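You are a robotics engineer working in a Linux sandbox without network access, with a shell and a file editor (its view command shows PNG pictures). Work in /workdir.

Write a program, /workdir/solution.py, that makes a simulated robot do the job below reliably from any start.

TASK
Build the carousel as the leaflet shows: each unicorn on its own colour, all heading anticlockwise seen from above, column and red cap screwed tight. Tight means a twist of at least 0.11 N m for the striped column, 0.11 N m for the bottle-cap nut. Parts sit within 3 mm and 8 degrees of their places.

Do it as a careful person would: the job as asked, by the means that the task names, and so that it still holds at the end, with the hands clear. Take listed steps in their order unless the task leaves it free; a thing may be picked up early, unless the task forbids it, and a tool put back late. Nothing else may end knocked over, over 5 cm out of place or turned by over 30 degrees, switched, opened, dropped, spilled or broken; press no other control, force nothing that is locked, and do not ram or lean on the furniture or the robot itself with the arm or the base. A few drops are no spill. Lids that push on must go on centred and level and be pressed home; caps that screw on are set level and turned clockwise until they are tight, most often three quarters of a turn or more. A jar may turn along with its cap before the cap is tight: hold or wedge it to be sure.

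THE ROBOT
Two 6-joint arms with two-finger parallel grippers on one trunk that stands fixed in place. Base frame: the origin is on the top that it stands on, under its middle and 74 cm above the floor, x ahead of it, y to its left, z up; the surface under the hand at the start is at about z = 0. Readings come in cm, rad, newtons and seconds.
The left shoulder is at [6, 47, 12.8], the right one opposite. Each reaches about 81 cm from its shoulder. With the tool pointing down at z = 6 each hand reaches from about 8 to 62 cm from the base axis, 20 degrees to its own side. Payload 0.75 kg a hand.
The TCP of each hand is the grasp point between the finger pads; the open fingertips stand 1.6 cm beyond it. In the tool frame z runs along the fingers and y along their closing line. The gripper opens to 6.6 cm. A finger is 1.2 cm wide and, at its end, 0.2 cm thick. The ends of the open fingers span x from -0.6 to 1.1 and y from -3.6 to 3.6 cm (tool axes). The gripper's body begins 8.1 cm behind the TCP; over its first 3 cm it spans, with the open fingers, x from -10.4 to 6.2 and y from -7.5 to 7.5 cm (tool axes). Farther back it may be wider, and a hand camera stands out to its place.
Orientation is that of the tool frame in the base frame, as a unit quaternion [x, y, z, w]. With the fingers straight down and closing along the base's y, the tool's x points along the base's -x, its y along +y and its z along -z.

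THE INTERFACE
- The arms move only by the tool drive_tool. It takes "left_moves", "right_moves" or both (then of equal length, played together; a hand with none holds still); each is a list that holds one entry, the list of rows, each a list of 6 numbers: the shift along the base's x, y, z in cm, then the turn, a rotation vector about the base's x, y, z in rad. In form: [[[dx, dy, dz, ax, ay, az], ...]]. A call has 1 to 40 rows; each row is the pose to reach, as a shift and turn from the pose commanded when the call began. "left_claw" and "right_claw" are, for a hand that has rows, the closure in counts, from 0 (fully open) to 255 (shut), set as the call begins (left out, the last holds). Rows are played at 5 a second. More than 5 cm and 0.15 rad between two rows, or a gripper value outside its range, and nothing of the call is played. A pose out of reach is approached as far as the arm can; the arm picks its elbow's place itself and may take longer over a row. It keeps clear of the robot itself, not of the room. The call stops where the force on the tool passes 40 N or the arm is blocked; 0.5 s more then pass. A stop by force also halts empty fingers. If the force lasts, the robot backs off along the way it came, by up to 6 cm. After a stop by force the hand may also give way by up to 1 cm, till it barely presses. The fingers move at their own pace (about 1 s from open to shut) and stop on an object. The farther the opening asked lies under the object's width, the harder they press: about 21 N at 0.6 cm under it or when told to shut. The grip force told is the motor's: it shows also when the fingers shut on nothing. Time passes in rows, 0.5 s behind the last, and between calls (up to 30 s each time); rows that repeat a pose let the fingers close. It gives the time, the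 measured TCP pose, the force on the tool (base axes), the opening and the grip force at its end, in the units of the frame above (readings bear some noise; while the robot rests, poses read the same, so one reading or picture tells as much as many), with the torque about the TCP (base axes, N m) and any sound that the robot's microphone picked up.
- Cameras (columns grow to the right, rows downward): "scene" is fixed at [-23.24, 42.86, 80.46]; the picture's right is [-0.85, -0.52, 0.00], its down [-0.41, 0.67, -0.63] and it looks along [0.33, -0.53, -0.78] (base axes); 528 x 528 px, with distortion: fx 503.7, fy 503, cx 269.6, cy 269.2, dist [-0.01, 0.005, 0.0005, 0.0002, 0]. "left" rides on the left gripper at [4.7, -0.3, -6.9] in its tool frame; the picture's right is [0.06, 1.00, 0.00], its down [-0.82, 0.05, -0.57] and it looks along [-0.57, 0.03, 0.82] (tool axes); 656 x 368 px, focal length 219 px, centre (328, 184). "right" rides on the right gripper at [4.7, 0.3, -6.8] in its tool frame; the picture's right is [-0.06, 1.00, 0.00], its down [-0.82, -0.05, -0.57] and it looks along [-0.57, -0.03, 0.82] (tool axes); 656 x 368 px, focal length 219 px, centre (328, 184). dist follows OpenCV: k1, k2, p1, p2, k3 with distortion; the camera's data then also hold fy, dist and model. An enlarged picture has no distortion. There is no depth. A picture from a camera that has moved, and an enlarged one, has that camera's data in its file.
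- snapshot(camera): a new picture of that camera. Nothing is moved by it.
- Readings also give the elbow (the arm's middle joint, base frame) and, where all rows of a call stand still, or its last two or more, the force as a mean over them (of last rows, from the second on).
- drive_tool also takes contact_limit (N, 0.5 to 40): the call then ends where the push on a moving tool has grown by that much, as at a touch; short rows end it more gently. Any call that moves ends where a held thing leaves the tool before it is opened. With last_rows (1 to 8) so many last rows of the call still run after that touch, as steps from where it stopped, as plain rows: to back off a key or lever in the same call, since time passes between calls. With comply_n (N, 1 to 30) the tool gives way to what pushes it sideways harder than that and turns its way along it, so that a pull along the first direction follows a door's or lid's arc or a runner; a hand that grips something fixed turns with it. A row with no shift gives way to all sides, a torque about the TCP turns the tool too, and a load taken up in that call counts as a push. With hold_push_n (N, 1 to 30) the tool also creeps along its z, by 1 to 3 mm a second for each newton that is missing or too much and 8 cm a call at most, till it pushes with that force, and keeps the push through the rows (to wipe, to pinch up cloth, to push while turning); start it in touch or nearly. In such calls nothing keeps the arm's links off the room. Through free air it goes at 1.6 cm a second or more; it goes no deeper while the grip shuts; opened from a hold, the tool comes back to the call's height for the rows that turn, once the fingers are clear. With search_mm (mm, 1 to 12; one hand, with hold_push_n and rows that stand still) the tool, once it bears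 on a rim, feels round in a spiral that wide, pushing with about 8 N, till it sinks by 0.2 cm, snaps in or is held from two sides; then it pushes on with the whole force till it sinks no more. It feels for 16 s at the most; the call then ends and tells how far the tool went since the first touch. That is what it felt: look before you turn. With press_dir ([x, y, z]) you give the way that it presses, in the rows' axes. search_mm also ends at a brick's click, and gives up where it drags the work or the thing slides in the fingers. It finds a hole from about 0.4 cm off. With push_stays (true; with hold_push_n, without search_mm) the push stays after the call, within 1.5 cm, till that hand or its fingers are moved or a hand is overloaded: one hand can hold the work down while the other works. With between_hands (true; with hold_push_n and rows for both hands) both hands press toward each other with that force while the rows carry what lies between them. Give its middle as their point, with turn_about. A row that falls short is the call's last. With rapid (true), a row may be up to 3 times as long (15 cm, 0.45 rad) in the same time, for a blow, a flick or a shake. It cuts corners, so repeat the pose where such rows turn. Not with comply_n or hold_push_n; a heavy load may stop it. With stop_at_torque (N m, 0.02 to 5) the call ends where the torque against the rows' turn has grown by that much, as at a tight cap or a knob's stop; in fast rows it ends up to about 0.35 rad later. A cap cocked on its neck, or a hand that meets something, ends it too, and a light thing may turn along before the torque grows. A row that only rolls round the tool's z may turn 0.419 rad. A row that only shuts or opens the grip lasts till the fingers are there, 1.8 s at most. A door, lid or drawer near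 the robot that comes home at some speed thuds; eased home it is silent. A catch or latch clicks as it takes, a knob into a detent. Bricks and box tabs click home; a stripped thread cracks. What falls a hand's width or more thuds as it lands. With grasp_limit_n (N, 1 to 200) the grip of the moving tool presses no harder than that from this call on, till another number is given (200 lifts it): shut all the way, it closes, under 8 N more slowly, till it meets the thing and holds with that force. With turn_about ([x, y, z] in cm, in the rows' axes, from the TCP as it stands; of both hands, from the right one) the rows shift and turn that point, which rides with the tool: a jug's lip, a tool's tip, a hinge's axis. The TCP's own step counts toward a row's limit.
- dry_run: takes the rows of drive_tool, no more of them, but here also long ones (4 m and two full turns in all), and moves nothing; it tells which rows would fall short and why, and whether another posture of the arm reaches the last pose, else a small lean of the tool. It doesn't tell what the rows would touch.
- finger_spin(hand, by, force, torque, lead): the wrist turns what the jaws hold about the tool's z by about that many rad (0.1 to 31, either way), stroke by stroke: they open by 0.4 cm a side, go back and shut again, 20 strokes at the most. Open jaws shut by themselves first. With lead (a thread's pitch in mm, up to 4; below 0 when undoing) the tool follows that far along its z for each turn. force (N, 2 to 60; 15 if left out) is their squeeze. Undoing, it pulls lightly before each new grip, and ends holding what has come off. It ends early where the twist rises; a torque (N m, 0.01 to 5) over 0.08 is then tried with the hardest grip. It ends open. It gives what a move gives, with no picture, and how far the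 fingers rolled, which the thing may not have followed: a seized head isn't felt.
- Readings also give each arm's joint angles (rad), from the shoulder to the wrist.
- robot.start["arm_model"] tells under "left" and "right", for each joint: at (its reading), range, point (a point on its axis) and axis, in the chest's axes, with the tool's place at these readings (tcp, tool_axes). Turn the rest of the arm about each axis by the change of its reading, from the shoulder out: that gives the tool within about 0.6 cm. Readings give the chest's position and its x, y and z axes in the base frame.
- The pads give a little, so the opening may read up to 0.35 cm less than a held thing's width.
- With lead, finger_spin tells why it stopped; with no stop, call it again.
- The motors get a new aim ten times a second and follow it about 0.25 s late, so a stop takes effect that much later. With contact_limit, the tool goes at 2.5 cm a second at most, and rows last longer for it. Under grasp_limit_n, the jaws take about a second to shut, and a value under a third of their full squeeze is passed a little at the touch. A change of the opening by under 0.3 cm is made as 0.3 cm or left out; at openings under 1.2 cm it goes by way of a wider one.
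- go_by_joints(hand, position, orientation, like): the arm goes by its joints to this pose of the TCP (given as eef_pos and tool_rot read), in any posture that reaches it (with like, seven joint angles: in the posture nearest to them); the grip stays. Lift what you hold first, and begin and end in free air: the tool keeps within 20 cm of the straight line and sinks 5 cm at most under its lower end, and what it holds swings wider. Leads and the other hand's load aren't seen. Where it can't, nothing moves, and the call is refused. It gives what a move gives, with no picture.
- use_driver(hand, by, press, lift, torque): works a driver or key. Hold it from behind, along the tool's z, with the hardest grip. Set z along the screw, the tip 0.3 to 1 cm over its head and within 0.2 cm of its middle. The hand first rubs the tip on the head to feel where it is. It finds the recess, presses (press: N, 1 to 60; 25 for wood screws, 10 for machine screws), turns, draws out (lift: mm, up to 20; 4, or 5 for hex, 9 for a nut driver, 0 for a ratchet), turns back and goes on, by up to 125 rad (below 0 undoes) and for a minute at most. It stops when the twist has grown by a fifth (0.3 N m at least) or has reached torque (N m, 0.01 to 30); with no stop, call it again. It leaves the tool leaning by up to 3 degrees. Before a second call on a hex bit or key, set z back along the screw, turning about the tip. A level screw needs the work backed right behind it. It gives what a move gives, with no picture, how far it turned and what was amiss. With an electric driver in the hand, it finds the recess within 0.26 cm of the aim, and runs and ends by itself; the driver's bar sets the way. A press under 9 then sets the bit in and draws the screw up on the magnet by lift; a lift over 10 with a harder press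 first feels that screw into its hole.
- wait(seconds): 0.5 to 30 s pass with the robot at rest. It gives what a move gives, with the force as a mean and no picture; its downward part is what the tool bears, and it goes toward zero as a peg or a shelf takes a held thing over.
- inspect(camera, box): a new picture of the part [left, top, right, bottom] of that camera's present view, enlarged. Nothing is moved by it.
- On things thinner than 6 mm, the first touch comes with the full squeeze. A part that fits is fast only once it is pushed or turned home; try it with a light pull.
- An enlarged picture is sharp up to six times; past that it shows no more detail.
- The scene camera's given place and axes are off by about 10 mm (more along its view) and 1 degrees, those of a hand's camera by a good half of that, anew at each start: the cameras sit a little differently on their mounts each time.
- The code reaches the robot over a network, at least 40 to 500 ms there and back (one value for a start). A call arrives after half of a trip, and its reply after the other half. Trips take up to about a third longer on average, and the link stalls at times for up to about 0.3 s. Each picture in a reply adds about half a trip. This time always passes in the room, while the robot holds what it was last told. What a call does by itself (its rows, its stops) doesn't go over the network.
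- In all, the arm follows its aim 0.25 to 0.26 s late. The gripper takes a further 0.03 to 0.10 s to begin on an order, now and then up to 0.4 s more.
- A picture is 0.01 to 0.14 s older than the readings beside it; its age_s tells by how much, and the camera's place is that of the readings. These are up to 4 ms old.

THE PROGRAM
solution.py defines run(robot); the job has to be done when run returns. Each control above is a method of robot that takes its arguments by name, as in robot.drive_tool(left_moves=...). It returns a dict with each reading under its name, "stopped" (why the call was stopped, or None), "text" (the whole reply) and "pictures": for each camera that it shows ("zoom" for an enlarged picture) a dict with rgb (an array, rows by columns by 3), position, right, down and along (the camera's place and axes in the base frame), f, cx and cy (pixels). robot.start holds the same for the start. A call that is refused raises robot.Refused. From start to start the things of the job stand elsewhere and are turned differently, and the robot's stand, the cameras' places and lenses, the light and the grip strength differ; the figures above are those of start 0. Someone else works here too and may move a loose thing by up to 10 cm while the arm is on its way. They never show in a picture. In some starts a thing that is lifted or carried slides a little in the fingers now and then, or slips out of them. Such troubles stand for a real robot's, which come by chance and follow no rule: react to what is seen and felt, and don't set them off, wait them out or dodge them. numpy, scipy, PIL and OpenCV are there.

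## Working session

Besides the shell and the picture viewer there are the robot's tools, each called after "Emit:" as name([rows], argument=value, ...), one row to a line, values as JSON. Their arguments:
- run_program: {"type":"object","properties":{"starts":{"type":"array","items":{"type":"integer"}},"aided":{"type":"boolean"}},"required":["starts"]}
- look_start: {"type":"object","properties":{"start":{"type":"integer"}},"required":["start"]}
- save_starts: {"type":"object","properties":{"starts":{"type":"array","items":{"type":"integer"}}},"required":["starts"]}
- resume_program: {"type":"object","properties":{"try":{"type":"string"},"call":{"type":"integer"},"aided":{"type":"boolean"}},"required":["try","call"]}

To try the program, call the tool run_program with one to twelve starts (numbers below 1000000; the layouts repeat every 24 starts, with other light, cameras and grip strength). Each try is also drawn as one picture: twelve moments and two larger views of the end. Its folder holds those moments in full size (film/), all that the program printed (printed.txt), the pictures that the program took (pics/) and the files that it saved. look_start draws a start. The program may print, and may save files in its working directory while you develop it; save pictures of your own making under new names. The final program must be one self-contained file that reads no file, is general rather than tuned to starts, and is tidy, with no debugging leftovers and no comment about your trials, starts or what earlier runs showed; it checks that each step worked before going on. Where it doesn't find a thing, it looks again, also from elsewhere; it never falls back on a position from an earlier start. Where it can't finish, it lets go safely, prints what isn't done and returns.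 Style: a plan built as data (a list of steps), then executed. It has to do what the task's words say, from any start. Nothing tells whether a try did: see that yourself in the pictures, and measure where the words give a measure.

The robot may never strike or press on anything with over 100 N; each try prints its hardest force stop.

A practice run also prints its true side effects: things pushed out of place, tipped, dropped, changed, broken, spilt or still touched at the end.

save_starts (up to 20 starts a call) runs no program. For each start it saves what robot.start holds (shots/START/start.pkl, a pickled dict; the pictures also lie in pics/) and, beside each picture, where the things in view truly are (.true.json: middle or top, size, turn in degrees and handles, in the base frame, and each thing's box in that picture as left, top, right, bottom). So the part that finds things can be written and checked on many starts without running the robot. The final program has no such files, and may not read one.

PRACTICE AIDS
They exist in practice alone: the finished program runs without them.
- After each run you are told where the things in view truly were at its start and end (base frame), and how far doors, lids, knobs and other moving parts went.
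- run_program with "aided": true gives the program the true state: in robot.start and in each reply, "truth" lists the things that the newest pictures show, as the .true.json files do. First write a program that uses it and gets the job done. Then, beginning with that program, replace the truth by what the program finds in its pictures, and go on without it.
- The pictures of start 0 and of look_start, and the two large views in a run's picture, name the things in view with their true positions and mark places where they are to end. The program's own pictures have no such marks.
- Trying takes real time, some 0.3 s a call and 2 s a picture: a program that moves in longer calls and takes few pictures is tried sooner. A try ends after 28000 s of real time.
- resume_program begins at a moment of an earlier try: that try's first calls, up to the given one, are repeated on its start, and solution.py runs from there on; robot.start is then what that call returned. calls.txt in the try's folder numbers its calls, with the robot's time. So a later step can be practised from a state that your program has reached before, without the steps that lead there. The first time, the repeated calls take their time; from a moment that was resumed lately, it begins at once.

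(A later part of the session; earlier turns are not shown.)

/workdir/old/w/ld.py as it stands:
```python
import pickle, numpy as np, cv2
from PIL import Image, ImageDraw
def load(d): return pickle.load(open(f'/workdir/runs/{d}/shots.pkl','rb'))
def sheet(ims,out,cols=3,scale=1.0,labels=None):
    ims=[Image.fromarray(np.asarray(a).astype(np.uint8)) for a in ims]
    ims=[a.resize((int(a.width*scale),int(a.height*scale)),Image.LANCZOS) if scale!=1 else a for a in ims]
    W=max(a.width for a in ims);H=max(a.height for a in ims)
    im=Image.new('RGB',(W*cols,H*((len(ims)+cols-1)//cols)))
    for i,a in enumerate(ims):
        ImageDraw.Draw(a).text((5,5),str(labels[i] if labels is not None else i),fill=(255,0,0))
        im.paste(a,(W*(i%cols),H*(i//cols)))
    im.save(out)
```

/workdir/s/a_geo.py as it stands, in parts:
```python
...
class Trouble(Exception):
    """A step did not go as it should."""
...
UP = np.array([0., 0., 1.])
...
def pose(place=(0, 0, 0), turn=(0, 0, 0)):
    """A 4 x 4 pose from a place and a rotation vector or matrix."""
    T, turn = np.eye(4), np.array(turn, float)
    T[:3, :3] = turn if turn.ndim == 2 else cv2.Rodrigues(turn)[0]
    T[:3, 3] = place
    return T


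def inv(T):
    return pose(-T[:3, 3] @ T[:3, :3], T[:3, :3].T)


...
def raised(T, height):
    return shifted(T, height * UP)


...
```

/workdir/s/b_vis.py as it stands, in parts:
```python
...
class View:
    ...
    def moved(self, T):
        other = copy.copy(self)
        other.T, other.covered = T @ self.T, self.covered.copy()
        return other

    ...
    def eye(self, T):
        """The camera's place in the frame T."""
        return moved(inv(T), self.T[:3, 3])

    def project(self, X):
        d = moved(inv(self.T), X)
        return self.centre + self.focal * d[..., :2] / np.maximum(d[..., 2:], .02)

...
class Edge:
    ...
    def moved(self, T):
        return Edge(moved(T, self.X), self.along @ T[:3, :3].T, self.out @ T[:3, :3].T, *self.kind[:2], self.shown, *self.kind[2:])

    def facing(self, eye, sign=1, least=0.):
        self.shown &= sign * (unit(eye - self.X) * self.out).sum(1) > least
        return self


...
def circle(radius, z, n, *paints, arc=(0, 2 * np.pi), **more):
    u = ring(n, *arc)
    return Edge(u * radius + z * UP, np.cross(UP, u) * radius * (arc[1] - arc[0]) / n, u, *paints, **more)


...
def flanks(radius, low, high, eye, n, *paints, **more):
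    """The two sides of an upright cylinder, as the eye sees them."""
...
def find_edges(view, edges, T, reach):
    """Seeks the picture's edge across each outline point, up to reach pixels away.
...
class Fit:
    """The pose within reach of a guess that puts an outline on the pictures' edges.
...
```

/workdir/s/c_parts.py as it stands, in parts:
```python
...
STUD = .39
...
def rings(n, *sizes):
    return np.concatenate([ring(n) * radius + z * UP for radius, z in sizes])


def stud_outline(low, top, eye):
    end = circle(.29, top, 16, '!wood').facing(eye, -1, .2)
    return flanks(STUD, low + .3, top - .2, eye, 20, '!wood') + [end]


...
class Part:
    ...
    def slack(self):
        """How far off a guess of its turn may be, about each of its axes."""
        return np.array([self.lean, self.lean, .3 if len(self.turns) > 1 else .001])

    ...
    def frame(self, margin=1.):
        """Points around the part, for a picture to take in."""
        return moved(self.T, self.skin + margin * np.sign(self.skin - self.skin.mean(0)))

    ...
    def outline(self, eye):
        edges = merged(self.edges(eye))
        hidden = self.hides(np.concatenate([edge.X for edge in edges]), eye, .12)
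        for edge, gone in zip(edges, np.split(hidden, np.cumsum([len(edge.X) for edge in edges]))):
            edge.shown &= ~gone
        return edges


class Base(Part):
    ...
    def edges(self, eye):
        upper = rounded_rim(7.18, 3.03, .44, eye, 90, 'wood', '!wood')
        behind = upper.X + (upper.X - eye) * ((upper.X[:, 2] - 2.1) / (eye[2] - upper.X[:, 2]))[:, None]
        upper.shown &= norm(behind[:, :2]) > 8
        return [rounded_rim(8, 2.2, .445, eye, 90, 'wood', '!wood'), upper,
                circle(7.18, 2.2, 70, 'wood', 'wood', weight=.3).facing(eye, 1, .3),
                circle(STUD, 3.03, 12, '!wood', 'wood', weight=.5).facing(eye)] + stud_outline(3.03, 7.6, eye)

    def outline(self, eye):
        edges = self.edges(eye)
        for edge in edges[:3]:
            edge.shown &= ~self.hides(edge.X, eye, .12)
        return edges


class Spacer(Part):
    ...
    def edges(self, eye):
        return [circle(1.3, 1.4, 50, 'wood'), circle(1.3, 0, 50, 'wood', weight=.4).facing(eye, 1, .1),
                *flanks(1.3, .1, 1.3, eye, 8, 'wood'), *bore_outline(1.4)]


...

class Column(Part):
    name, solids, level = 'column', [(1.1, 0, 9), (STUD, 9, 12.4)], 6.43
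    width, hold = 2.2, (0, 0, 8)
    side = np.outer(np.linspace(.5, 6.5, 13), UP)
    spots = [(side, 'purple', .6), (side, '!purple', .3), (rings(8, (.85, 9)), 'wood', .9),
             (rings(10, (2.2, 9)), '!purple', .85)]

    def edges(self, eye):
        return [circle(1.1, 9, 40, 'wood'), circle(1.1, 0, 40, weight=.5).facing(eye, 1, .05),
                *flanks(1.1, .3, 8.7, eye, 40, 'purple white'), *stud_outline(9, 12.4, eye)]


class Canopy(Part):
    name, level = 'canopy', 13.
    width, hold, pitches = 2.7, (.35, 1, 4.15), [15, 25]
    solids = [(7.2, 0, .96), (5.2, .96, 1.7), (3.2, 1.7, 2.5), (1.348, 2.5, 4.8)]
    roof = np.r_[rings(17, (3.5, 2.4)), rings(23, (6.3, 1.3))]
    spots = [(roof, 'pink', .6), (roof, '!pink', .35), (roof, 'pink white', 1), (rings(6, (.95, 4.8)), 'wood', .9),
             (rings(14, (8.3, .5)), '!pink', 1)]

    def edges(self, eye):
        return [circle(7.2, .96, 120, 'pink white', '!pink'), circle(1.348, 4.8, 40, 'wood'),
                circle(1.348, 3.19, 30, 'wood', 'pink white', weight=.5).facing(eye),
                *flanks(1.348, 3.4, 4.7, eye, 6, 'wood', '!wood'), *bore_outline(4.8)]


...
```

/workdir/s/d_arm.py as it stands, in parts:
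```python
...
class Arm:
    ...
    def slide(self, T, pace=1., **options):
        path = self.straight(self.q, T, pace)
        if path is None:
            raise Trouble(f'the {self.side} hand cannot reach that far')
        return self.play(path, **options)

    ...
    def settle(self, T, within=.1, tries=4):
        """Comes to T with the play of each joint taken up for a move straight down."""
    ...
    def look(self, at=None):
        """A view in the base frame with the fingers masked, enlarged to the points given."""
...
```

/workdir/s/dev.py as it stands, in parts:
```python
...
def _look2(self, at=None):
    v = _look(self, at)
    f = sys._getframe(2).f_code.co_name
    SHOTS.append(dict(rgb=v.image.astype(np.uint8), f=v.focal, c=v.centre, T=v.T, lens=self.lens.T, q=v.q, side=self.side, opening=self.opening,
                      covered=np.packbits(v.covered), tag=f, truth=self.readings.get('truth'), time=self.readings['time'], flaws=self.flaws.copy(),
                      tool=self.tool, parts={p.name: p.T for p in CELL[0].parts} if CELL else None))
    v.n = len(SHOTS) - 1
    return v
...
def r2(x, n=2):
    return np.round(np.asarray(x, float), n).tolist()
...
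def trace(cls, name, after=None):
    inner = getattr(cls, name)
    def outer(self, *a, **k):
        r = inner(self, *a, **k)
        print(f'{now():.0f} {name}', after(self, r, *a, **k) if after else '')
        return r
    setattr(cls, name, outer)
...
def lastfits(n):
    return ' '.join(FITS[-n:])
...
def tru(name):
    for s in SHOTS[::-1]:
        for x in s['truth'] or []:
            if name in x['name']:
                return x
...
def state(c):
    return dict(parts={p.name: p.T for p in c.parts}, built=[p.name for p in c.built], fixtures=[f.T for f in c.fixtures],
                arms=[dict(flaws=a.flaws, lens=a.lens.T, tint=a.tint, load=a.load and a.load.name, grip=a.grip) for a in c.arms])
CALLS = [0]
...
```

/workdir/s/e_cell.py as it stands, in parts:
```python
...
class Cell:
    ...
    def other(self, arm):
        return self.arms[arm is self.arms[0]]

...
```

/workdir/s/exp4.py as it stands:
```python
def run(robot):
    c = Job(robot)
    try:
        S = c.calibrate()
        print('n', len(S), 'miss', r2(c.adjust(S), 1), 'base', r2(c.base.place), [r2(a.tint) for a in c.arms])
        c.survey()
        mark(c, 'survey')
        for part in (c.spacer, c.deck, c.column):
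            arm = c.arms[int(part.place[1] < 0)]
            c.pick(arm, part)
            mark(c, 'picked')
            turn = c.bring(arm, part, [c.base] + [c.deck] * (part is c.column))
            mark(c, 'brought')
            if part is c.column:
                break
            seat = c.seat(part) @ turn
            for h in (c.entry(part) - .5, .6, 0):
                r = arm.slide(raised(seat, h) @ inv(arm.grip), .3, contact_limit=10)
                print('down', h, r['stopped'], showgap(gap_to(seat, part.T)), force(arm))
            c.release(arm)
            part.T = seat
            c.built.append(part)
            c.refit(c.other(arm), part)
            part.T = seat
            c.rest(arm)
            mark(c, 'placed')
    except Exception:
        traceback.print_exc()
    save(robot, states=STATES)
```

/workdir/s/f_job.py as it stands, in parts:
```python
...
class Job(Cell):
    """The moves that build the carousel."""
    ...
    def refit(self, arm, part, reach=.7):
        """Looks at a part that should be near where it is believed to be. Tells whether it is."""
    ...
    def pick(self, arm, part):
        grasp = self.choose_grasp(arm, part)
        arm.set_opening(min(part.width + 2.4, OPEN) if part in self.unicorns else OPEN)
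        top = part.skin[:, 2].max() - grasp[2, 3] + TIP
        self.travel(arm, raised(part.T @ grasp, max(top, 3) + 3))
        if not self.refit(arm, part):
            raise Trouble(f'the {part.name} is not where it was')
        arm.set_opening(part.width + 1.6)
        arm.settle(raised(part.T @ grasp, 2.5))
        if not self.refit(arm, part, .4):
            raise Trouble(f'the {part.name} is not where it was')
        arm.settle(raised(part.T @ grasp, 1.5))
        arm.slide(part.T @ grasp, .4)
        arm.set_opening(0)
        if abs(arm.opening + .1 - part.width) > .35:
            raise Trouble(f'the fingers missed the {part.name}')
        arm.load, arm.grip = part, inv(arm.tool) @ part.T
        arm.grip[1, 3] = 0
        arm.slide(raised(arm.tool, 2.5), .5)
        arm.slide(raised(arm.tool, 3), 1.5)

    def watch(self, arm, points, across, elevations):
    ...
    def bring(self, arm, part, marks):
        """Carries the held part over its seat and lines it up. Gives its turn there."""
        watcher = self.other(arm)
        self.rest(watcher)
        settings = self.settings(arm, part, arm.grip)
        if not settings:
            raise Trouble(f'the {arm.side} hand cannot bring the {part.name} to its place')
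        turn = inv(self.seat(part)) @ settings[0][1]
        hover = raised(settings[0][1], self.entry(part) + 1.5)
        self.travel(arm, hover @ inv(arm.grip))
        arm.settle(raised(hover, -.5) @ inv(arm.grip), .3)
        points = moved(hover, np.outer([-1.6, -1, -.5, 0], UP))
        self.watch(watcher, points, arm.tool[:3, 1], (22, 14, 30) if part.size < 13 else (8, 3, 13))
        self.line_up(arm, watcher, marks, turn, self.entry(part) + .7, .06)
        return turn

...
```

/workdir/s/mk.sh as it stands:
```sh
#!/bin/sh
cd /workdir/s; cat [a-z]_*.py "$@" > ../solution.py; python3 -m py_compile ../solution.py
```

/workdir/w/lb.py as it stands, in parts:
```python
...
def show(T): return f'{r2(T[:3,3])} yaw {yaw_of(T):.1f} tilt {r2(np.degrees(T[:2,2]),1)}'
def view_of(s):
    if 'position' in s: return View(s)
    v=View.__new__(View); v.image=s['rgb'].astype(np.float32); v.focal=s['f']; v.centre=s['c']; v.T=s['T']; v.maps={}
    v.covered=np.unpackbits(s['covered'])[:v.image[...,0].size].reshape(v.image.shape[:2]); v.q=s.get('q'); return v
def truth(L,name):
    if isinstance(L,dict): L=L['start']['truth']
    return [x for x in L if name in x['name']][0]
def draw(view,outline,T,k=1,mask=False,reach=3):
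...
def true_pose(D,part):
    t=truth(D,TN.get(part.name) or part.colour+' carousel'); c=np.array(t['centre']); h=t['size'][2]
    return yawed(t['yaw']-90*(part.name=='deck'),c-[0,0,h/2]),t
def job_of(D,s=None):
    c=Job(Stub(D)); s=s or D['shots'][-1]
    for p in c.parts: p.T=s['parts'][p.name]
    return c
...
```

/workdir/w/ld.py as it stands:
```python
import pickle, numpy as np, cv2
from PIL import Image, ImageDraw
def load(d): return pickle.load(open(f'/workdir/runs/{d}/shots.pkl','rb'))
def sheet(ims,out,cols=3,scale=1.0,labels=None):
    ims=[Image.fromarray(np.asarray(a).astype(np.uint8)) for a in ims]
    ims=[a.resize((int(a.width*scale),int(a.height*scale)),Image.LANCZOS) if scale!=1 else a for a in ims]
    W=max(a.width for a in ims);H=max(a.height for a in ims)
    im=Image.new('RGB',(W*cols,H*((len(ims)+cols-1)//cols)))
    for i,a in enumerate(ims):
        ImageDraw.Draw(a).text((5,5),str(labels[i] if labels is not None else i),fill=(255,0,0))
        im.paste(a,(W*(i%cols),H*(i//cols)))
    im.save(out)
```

View /workdir/w/a.png

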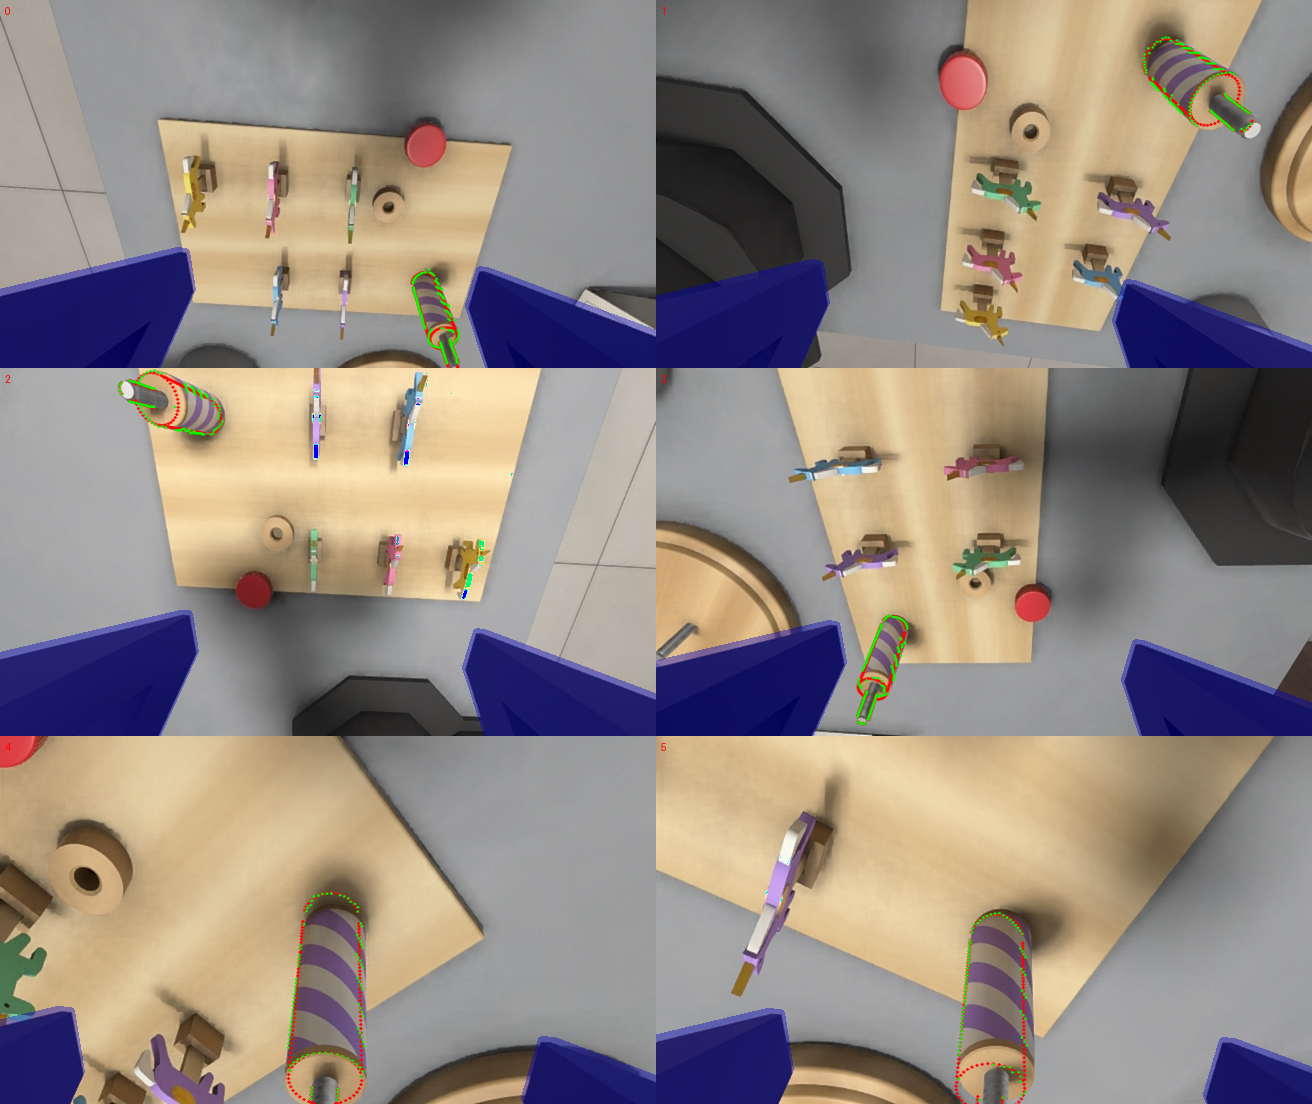

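View /workdir/start0/pics/000_scene.png

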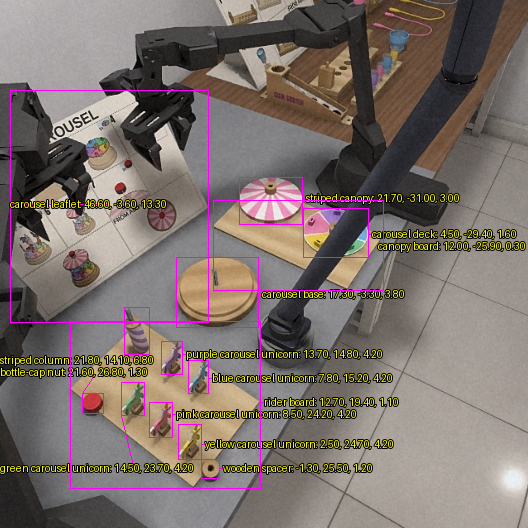

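```bash
cd /workdir; sed -i 's/rgb=v.image.astype(np.uint8)/rgb=v.image.clip(0,255).astype(np.uint8)/' s/dev.py
cat > w/bundle.py <<'EOF'
exec(open('/workdir/w/lb.py').read())
def bundle(sets, make, p0, sig, slack=(.25,.02), reaches=(8,6,4,3,2.5,2.5), common=(1,.05)):
    """sets: list of (views, T). make(p)(eye)->edges. Optimises p, one pose a set, and a small error a view."""
    p=np.array(p0,float); sig=np.broadcast_to(sig,p.shape).astype(float)
    items=[(k,v) for k,(vs,T) in enumerate(sets) for v in vs]
    xs=np.zeros((len(sets),6)); xv=np.zeros((len(items),6))
    def Tof(xs,xv,i):
        k=items[i][0]; return sets[k][1]@pose(xs[k,:3],xs[k,3:])@pose(xv[i,:3],xv[i,3:])
    for reach in reaches:
        obs=[]
        for i,(k,v) in enumerate(items):
            T=Tof(xs,xv,i); eye=v.eye(T); E=make(p)(eye)
            allX=np.concatenate([e.X for e in E]); shown=np.concatenate([e.shown for e in E])
            (X,uv,n,w),_=find_edges(v,E,T,reach)
            idx=np.flatnonzero(shown)[cKDTree(allX[shown]).query(X)[1]] if len(X) else np.zeros(0,int)
            D=[]
            for j in range(len(p)):
                q=p.copy(); q[j]+=1e-4; A=np.concatenate([e.X for e in make(q)(eye)])
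                D.append((A[idx]-allX[idx])/1e-4 if len(A)==len(allX) else 0*allX[idx])
            obs.append((X,uv,n,w,np.array(D)))
        def res(z):
            dp=z[:len(p)]; a=z[len(p):len(p)+xs.size].reshape(xs.shape); b=z[len(p)+xs.size:].reshape(xv.shape)
            r=[(p+dp-p0)/sig,(a/np.repeat(common,3)).ravel(),(b/np.repeat(slack,3)).ravel()]
            for i,(X,uv,n,w,D) in enumerate(obs):
                r.append(((uv-items[i][1].project(moved(Tof(a,b,i),X+np.tensordot(dp,D,1))))*n).sum(1)*np.sqrt(w)/max(.5,reach/4))
            return np.concatenate(r)
        z=least_squares(res,np.r_[0*p,xs.ravel(),xv.ravel()],loss='cauchy',max_nfev=12).x
        xs=z[len(p):len(p)+xs.size].reshape(xs.shape); xv=z[len(p)+xs.size:].reshape(xv.shape); p=p+z[:len(p)]
    return p,[(v,Tof(xs,xv,i)) for i,(k,v) in enumerate(items)]
EOF
cat > w/b1.py <<'EOF'
exec(open('/workdir/w/bundle.py').read())
D=load('012_start5'); c=job_of(D)
for i,s in enumerate(D['shots']): print(i,s['side'],s['tag'],round(s['f']),end=' | ')
T,t=true_pose(D,c.column); print(t, show(c.column.T), show(c.base.T), truth(D,'carousel base'))
EOF
python3 w/b1.py
```

```text
0 left calibrate 219 | 1 left calibrate 519 | 2 left calibrate 375 | 3 left calibrate 369 | 4 left calibrate 348 | 5 left calibrate 355 | 6 left calibrate 360 | 7 right calibrate 390 | 8 right calibrate 519 | 9 right calibrate 375 | 10 right calibrate 354 | 11 right calibrate 349 | 12 right calibrate 352 | 13 right calibrate 360 | 14 right calibrate 365 | 15 left views_of 382 | 16 left views_of 400 | 17 left views_of 374 | 18 left views_of 390 | 19 right views_of 388 | 20 right views_of 402 | 21 right views_of 376 | 22 right views_of 392 | 23 left views_of 613 | 24 left views_of 576 | 25 left views_of 600 | {'name': 'striped column',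 'centre': [22.0, 15.0, 6.8], 'size': [2.5, 2.5, 12.4], 'yaw': 90.0, 'tilt': 0, 'foot_top_z': [0.6, 13.0]} [21.52, 15.18, 0.33] yaw 0.0 tilt [-0.8, 1.0] [20.19, -1.97, 0.0] yaw 0.0 tilt [0.0, 0.0] {'name': 'carousel base', 'centre': [20.3, -2.3, 3.8], 'size': [16.0, 16.0, 7.6], 'yaw': -42.0, 'tilt': 0, 'foot_top_z': [0.0, 7.6]}
```

```bash
cd /workdir; cat > w/b1.py <<'EOF'
exec(open('/workdir/w/bundle.py').read())
D=load('012_start5'); c=job_of(D)
def make(p):
    r,rt,h,top,rb=p
    return lambda eye:[circle(rt,h,40,'wood'),circle(rb,0,40,weight=.5).facing(eye,1,.05),*flanks(r,.3,8.7,eye,40,'purple white'),*stud_outline(9,top,eye)]
T=pose((21.8,15.3,.6))
vs=[view_of(D['shots'][i]) for i in (15,16,17,18,23,24,25)]
p,fits=bundle([(vs,T)],make,[1.22,1.2,9,12.4,1.2],[.2,.2,.5,.01,.2],slack=(.12,.01),common=(1,.02))
print(r2(p,3)); 
ims=[]
for v,T in fits:
    print(show(T))
    im=draw(v,make(p),T,2); u=v.project(moved(T,[0,0,5]))*2; u=np.clip(u,[200,220],[1112,516]).astype(int)
    ims.append(im[u[1]-220:u[1]+220,u[0]-200:u[0]+200])
sheet(ims,'a.png',4,.85)
EOF
python3 w/b1.py
```

```text
[1.257, 1.243, 8.36, 12.401, 1.224]
[21.87, 15.21, 0.91] yaw -0.1 tilt [0.1, 0.1]
[21.8, 14.91, 1.01] yaw -0.1 tilt [0.2, 1.2]
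[21.52, 14.97, 0.91] yaw -0.1 tilt [-0.6, 0.4]
[21.83, 15.22, 0.6] yaw -0.1 tilt [-0.7, 0.3]
[21.9, 15.12, 0.96] yaw -0.1 tilt [-0.1, 0.6]
[21.77, 15.5, 0.83] yaw -0.1 tilt [-0.1, -0.0]
[21.4, 15.31, 1.25] yaw -0.1 tilt [2.9, 0.0]
```

View /workdir/w/a.png

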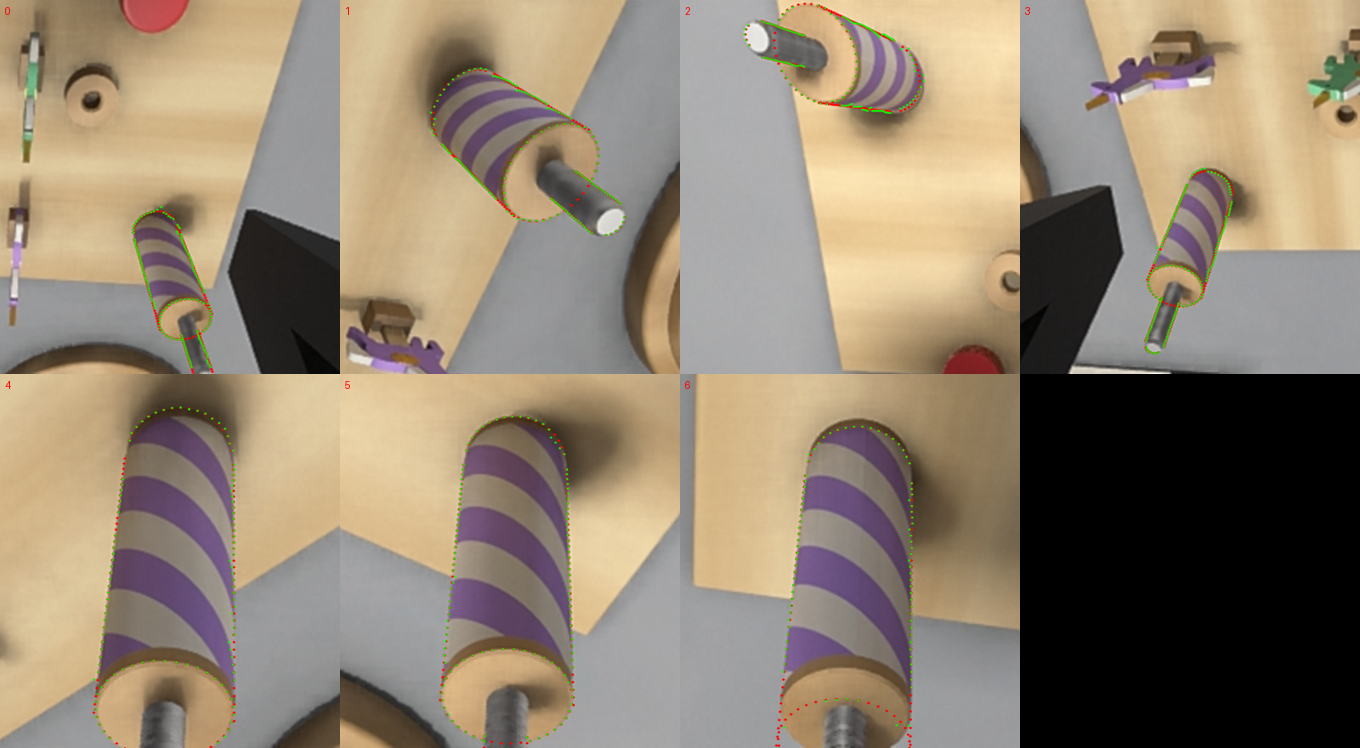

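```bash
cd /workdir/s; python3 - <<'EOF'
import re
p='c_parts.py'; s=open(p).read()
old=s[s.index("class Column(Part):"):s.index("class Canopy(Part):")]
new='''class Column(Part):
    name, solids, level = 'column', [(1.25, 0, 8.6), (STUD, 8.6, 12.4)], 6.43
    width, hold = 2.5, (0, 0, 7.6)
    side = np.outer(np.linspace(.8, 6.5, 13), UP)
    spots = [(side, 'purple', .6), (side, '!purple', .3), (rings(8, (.9, 8.6)), 'wood', .9),
             (rings(10, (2.4, 8.6)), '!purple', .85)]

    def edges(self, eye):
        return [circle(1.245, 8.6, 40, 'wood'), circle(1.245, 0, 40, 'wood', weight=.5).facing(eye, 1, .05),
                *flanks(1.255, .6, 8, eye, 40, 'purple white'), *stud_outline(8.6, 12.4, eye)]


'''
s=s.replace(old,new)
open(p,'w').write(s)

p='f_job.py'; s=open(p).read()
s=s.replace('''        arm.slide(raised(arm.tool, 3), 1.5)
''','''        self.check_load(arm)
        arm.slide(raised(arm.tool, 3), 1.5)

    def check_load(self, arm):
        """Sees with the hand's own camera how its load sits in the fingers."""
        part, fits, pad = arm.load, [], pose((.35, 0, 1))
        view = self.look(arm, part.frame(1)).moved(inv(arm.tool))
        for angle in np.radians([0, -8, 8, -18, 18, -30, 30]):
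            guess = pad @ pose(turn=(0, angle, 0)) @ inv(pad) @ arm.grip
            fits.append(Fit([view], self.outline([part], part.T), guess, (.3, (.06, .06, part.slack[2] / 5)), .6))
            if fits[0].share > .7:
                break
        best = max(fits, key=lambda fit: fit.merit)
        if best.share < .4:
            raise Trouble(f'the {part.name} is not in the hand as it should be')
        arm.grip = best.T
        part.T = arm.tool @ arm.grip
''')
s=s.replace('''        arm.settle(raised(hover, -.5) @ inv(arm.grip), .3)
''','''        self.check_load(arm)
        arm.settle(raised(hover, -.5) @ inv(arm.grip), .3)
''')
s=s.replace("(22, 14, 30) if part.size < 13 else (8, 3, 13))","(22, 14, 30))")
s=s.replace("points = moved(hover, np.outer([-1.6, -1, -.5, 0], UP))","points = moved(hover, np.outer([-1.6, -1, -.5, 0] if part.size < 13 else [-5.5, -5], UP))")
open(p,'w').write(s)
EOF
cat >> dev.py <<'EOF'
trace(Job, 'check_load', lambda s, r, arm: f'{lastfits(1)} part {show(arm.load.T)} true {truly(arm.load)}')
TN = {'spacer': 'spacer', 'cap': 'nut', 'deck': 'carousel deck', 'canopy': 'striped canopy', 'column': 'column', 'base': 'carousel base'}
def truly(part):
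    x = tru(TN.get(part.name) or part.colour + ' carousel')
    return x and (x['centre'], x['yaw'], x['tilt'])
def resumed(robot):
    """a job with the state that RES holds"""
    import base64
    start, st, n = pickle.loads(base64.b64decode(RES))
    class R:
        def __getattr__(s, k): return getattr(robot, k)
    r = R(); r.__dict__['start'] = dict(start, **{k: v for k, v in robot.start.items() if k not in ('pictures', 'arm_model')})
    r.start['pictures'] = {h: dict(rgb=np.zeros((368, 656, 3), np.uint8), f=219, cx=328, cy=184, position=[0, 0, 0], right=[1, 0, 0], down=[0, 1, 0], along=[0, 0, 1]) for h in ('left', 'right')}
    c = Job(r); by = {p.name: p for p in c.parts}
    for k, T in st['parts'].items(): by[k].T = T
    c.built = [by[k] for k in st['built']]
    for a, d in zip(c.arms, st['arms']):
        a.flaws, a.lens.T, a.tint, a.load, a.grip = d['flaws'], d['lens'], d['tint'], d['load'] and by[d['load']], d['grip']
        a.lens.focal = d.get('focal', 219)
    CALLS[0] = n
    return c, r
EOF
sed -i 's/lens=a.lens.T, tint=a.tint, load/lens=a.lens.T, focal=a.lens.focal, tint=a.tint, load/' dev.py
cat > res.sh <<'EOF'
#!/bin/sh
# res.sh RUN CALL exp.py
cd /workdir/s; python3 - "$1" "$2" <<'PY'
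import pickle,sys,base64
D=pickle.load(open(f'/workdir/runs/{sys.argv[1]}/shots.pkl','rb')); n=int(sys.argv[2])
open('res.py','w').write('RES = %r\n'%base64.b64encode(pickle.dumps((D['start'],D['states'][n],n))))
PY
./mk.sh dev.py res.py $3
EOF
chmod +x res.sh
python3 - <<'EOF'
s=open('/workdir/s/exp4.py').read()
s=s.replace("c.refit(c.other(arm), part)","c.refit(c.other(arm), part); print('true', truly(part), truly(c.base), show(c.base.T))")
open('/workdir/s/exp5.py','w').write(s)
EOF
./mk.sh dev.py exp5.py; head -20 ../runs/012_start13/calls.txt | cut -c1-150; grep == ../runs/012_start13/printed.txt; wc -l ../runs/012_start13/calls.txt
```

```text
1 2.5 s drive_tool
2 4.9 s drive_tool
3 6.3 s drive_tool
4 6.4 s snapshot
5 8.2 s drive_tool
6 8.3 s inspect
7 10.1 s drive_tool
8 10.2 s inspect
9 12.9 s drive_tool
10 15.0 s drive_tool
11 15.0 s snapshot
12 16.8 s drive_tool
13 16.8 s inspect
14 19.4 s drive_tool
15 19.5 s inspect
16 22.1 s drive_tool
17 22.1 s inspect
18 27.1 s drive_tool
19 27.9 s drive_tool
20 28.0 s inspect
== survey: call 85 t 153
== picked: call 100 t 197
== brought: call 111 t 229
== placed: call 118 t 241
== picked: call 132 t 270
137 ../runs/012_start13/calls.txt
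```

Emit:
run_program(starts=[5,13], aided=true)

```text
start 5: the program ran to its end; ended at 379 s after 160 calls; force stops 0; side effects: uc column is still touched; picture: runs/013_start5/film.png
truly, at the start (base frame, cm): carousel base middle [20.3, -2.3, 3.8], turned -42.0 degrees; wooden spacer middle [17.1, 22.8, 1.3], turned -81.0 degrees; carousel deck middle [4.9, -23.8, 1.6], turned 95.0 degrees; pink carousel unicorn middle [7.9, 24.0, 4.2], turned -90.0 degrees; yellow carousel unicorn middle [1.9, 24.0, 4.2], turned -90.0 degrees; green carousel unicorn middle [13.9, 24.0, 4.2], turned -90.0 degrees; blue carousel unicorn middle [7.9, 15.0, 4.2], turned -90.0 degrees; purple carousel unicorn middle [13.9, 15.0, 4.2], turned -90.0 degrees; striped canopy middle [22.2, -27.0, 3.0], turned 89.0 degrees; striped column middle [22.0, 15.0, 6.8], turned 90.0 degrees; bottle-cap nut middle [19.3, 27.7, 1.3], turned 121.0 degrees; carousel leaflet middle [45.5, -6.5, 13.3], turned -96.0 degrees; rider board middle [12.5, 19.5, 1.1], turned -90.0 degrees; canopy board middle [13.4, -26.9, 0.3], turned -91.0 degrees
truly, at the end (base frame, cm): carousel base middle [20.3, -2.3, 3.8], turned -42.0 degrees; carousel deck middle [20.3, -2.2, 5.4], turned 148.0 degrees; pink carousel unicorn middle [7.7, 24.3, 4.2], turned -89.0 degrees; yellow carousel unicorn middle [1.7, 24.2, 4.2], turned -89.0 degrees; green carousel unicorn middle [13.7, 24.4, 4.2], turned -89.0 degrees; blue carousel unicorn middle [7.8, 15.3, 4.2], turned -89.0 degrees; purple carousel unicorn middle [13.8, 15.4, 4.2], turned -89.0 degrees; striped canopy middle [22.2, -27.0, 3.0], turned 89.0 degrees; striped column middle [20.3, -2.3, 14.8], turned -1.0 degrees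; bottle-cap nut middle [18.9, 28.2, 1.3], turned 122.0 degrees; canopy board middle [13.4, -26.9, 0.3], turned -91.0 degrees; carousel leaflet middle [45.5, -6.5, 13.3], turned -96.0 degrees; rider board middle [12.2, 19.9, 1.1], turned -89.0 degrees
tle [0.05, 0.11, 0.13] [0.2, -0.2, 0.1] F [-1.1, -4.1, 1.0] M [0.18, -0.18, 0.03] open 2.69
== brought: call 130 t 307
down 2.67 stopped in row 5 (right hand): the force on the tool changed by as much as was asked; the commanded pose now lies on the row's line, as far along as the tool got [-0.02, 0.0, 3.18] [-0.0, 0.0, 0.0] F [-3.2, -8.8, -3.0] M [0.39, -0.21, 0.02] open 2.69
down 0.6 stopped in row 5 (right hand): the force on the tool changed by as much as was asked; the commanded pose now lies on the row's line, as far along as the tool got [-0.03, 0.07, 3.17] [-0.0, 0.1, 0.2] F [-2.4, -7.9, -3.7] M [0.37, -0.23, 0.08] open 2.69
down 0 stopped in row 6 (right hand): the force on the tool changed by as much as was asked; the commanded pose now lies on the row's line, as far along as the tool got [-0.06, 0.03, 3.17] [-0.2, 0.2, 0.2] F [-2.8, -9.3, -4.6] M [0.39, -0.22, 0.04] open 2.69
317 refit deck True [#39 sh 0.83 sup 253 d [-0.1, 0.27, 0.11] [-0.1, -0.1, -0.7]]
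true ([20.3, -2.2, 5.4], 148.0, 0) ([20.3, -2.3, 3.8], -42.0, 0) [20.54, -2.04, -0.02] yaw -0.0 tilt [-0.0, 0.2]
== placed: call 137 t 320
327 refit column True [#40 sh 0.68 sup 91 d [-0.22, 0.12, 0.24] [0.7, 0.2, 0.0]]
338 settle [0.08, 0.03, 0.01] [0.1, 0.0, 0.3] F [1.0, -2.0, 6.3] M [0.38, 0.07, -0.05] open 4.1
338 refit column True [#41 sh 0.80 sup 117 d [-0.15, -0.06, 0.04] [-0.3, 0.9, 0.0]]
342 settle [-0.04, -0.06, -0.04] [-0.1, -0.1, -0.1] F [0.6, -1.9, 6.1] M [0.37, 0.12, -0.06] open 4.1
348 check_load [#42 sh 0.81 sup 83 d [0.03, -0.03, 0.01] [0.5, 0.1, -0.0]] part [21.56, 15.77, 1.57] yaw -0.0 tilt [1.6, -1.5] true ([21.8, 15.4, 7.8], 90.0, 2)
351 pick column grip [-0.03, -0.03, 7.54] [-0.0, 0.01, -1.0] F [0.6, 0.6, -10.0] M [-0.37, -0.1, 0.01] open 2.35
== picked: call 150 t 351
355 check_load [#43 sh 0.84 sup 86 d [-0.01, 0.01, 0.01] [-0.1, -0.1, -0.0]] part [20.39, -2.21, 8.98] yaw -90.0 tilt [3.0, -1.1] true ([20.5, -2.7, 15.2], 0.0, 3)
363 settle [0.12, -0.02, -0.06] [-0.1, -0.1, -0.1] F [2.8, -10.3, -3.6] M [-0.29, -0.2, 0.0] open 2.35
366 watch [10.9, -11.2, 16.7] [0.6, 0.54, -0.59]
366 register [#44 sh 0.80 sup 200 d [0.01, 0.14, 0.19] [-0.1, -0.2, -1.0]]
366 register [#45 sh 0.85 sup 274 d [-0.02, -0.56, -0.16] [-0.1, -0.1, -1.8]]
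366 measure [#44,45 sh 0.86 sup 139 d [-0.05, -0.0, -0.04] [0.0, -0.6, -0.0]] off [0.07, -0.2, 2.08] [-0.3, -0.9, -89.2]
379 settle [-0.04, -0.01, -0.0] [-0.0, 0.2, 0.1] F [7.7, -23.8, 4.7] M [0.37, 0.01, 0.0] open 2.35
== brought: call 160 t 379

start 13: the program ran to its end; ended at 297 s after 154 calls; force stops 0; side effects: uc column is still touched; picture: runs/013_start13/film.png
truly, at the start (base frame, cm): carousel base middle [17.5, -1.0, 3.8], turned -107.0 degrees; wooden spacer middle [-1.3, 27.8, 1.1], turned 147.0 degrees; carousel deck middle [0.9, -29.6, 1.6], turned -78.0 degrees; pink carousel unicorn middle [8.7, 24.5, 4.2], turned -92.0 degrees; yellow carousel unicorn middle [2.7, 24.7, 4.2], turned -92.0 degrees; green carousel unicorn middle [14.7, 24.3, 4.2], turned -92.0 degrees; blue carousel unicorn middle [8.4, 15.5, 4.2], turned -92.0 degrees; purple carousel unicorn middle [14.4, 15.3, 4.2], turned -92.0 degrees; striped canopy middle [23.2, -27.5, 3.0], turned -171.0 degrees; striped column middle [22.5, 15.0, 6.8], turned 88.0 degrees; bottle-cap nut middle [20.8, 26.9, 1.3], turned -113.0 degrees; carousel leaflet middle [43.4, 4.0, 13.3], turned -91.0 degrees; rider board middle [13.1, 19.8, 1.1], turned -92.0 degrees; canopy board middle [12.5, -23.4, 0.3], turned -85.0 degrees
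truly, at the end (base frame, cm): carousel base middle [17.5, -1.0, 3.8], turned -107.0 degrees; wooden spacer middle [17.4, -1.1, 3.7], turned -67.0 degrees; carousel deck middle [10.4, -8.6, 3.0], turned -53.0 degrees; pink carousel unicorn middle [8.4, 24.9, 4.2], turned -91.0 degrees; yellow carousel unicorn middle [2.4, 25.0, 4.2], turned -91.0 degrees; green carousel unicorn middle [14.4, 24.8, 4.2], turned -91.0 degrees; blue carousel unicorn middle [8.2, 15.9, 4.2], turned -91.0 degrees; purple carousel unicorn middle [14.2, 15.8, 4.2], turned -91.0 degrees; striped canopy middle [23.2, -27.5, 3.0], turned -171.0 degrees; striped column middle [17.4, -1.2, 14.7], turned -2.0 degrees; bottle-cap nut middle [20.4, 27.5, 1.3], turned -112.0 degrees; canopy board middle [12.5, -23.5, 0.3], turned -85.0 degrees; carousel leaflet middle [43.4, 4.0, 13.3], turned -91.0 degrees; rider board middle [12.8, 20.3, 1.1], turned -91.0 degrees
t hand): the force on the tool changed by as much as was asked; the commanded pose now lies on the row's line, as far along as the tool got [-0.13, -0.06, 3.39] [-0.3, 0.1, -0.1] F [-2.4, -11.6, -2.7] M [0.28, -0.1, 0.04] open 2.7
down 0 stopped in row 5 (right hand): the force on the tool changed by as much as was asked; the commanded pose now lies on the row's line, as far along as the tool got [-0.18, 0.02, 3.21] [-0.1, 0.1, -0.0] F [-0.7, -4.2, -1.1] M [0.35, -0.12, 0.1] open 2.7
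256 refit deck False [#34 sh 0.00 sup 1 d [-0.13, -0.04, -0.04] [0.0, 0.2, -0.0]]
true ([17.7, -1.9, 8.1], -43.0, 39) ([17.5, -1.0, 3.8], -107.0, 0) [17.88, -1.09, -0.01] yaw 0.0 tilt [0.1, 0.1]
== placed: call 134 t 258
263 refit column True [#35 sh 0.74 sup 103 d [-0.2, 0.14, 0.11] [-0.2, 0.1, 0.0]]
272 settle [0.0, 0.0, 0.07] [0.1, 0.1, 0.1] F [2.1, -1.9, 5.3] M [0.1, -0.05, -0.07] open 4.1
272 refit column True [#36 sh 0.73 sup 107 d [-0.07, -0.05, 0.13] [-0.1, 0.1, 0.0]]
275 settle [0.02, 0.02, -0.01] [0.1, -0.1, 0.1] F [1.0, -1.9, 5.8] M [0.23, 0.14, -0.03] open 4.1
280 check_load [#37 sh 0.74 sup 75 d [-0.02, 0.03, 0.08] [0.3, 0.2, -0.0]] part [22.16, 15.58, 1.55] yaw 0.0 tilt [1.3, -2.0] true ([22.2, 15.5, 7.7], 88.0, 2)
282 pick column grip [-0.15, 0.03, 7.53] [-0.0, 0.0, -1.0] F [-0.3, 2.1, -9.5] M [-0.22, -0.16, -0.03] open 2.35
== picked: call 147 t 282
285 check_load [#38 sh 0.74 sup 76 d [0.02, 0.02, -0.04] [-0.1, -0.3, -0.0]] part [17.87, -1.32, 9.96] yaw -89.5 tilt [2.6, 0.0] true ([17.8, -1.4, 16.1], -2.0, 3)
292 settle [-0.02, -0.11, 0.05] [-0.2, 0.1, 0.3] F [1.9, -4.2, 5.8] M [0.3, -0.03, -0.05] open 2.35
296 watch [3.2, -9.9, 18.5] [0.7, 0.4, -0.6]
296 register [#39 sh 0.14 sup 37 d [-0.01, 0.01, 0.02] [-0.0, -0.0, 0.0]]
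296 register [#40 sh 0.08 sup 27 d [0.19, -0.27, -0.19] [-0.5, -0.2, 0.0]]
Traceback (most recent call last):
  File "solution.py", line 1378, in run
    turn = c.bring(arm, part, [c.base] + [c.deck] * (part is c.column))
  File "solution.py", line 1261, in bring
    self.line_up(arm, watcher, marks, turn, self.entry(part) + .7, .06)
    ~~~~~~~~~~~~^^^^^^^^^^^^^^^^^^^^^^^^^^^^^^^^^^^^^^^^^^^^^^^^^^^^^^^
  File "solution.py", line 1238, in line_up
    self.measure(arm, watcher, marks)
    ~~~~~~~~~~~~^^^^^^^^^^^^^^^^^^^^^
  File "solution.py", line 1308, in outer
    r = inner(self, *a, **k)
  File "solution.py", line 1225, in measure
    raise Trouble('the carousel is not where it was')
<run_path>.Trouble: the carousel is not where it was
```

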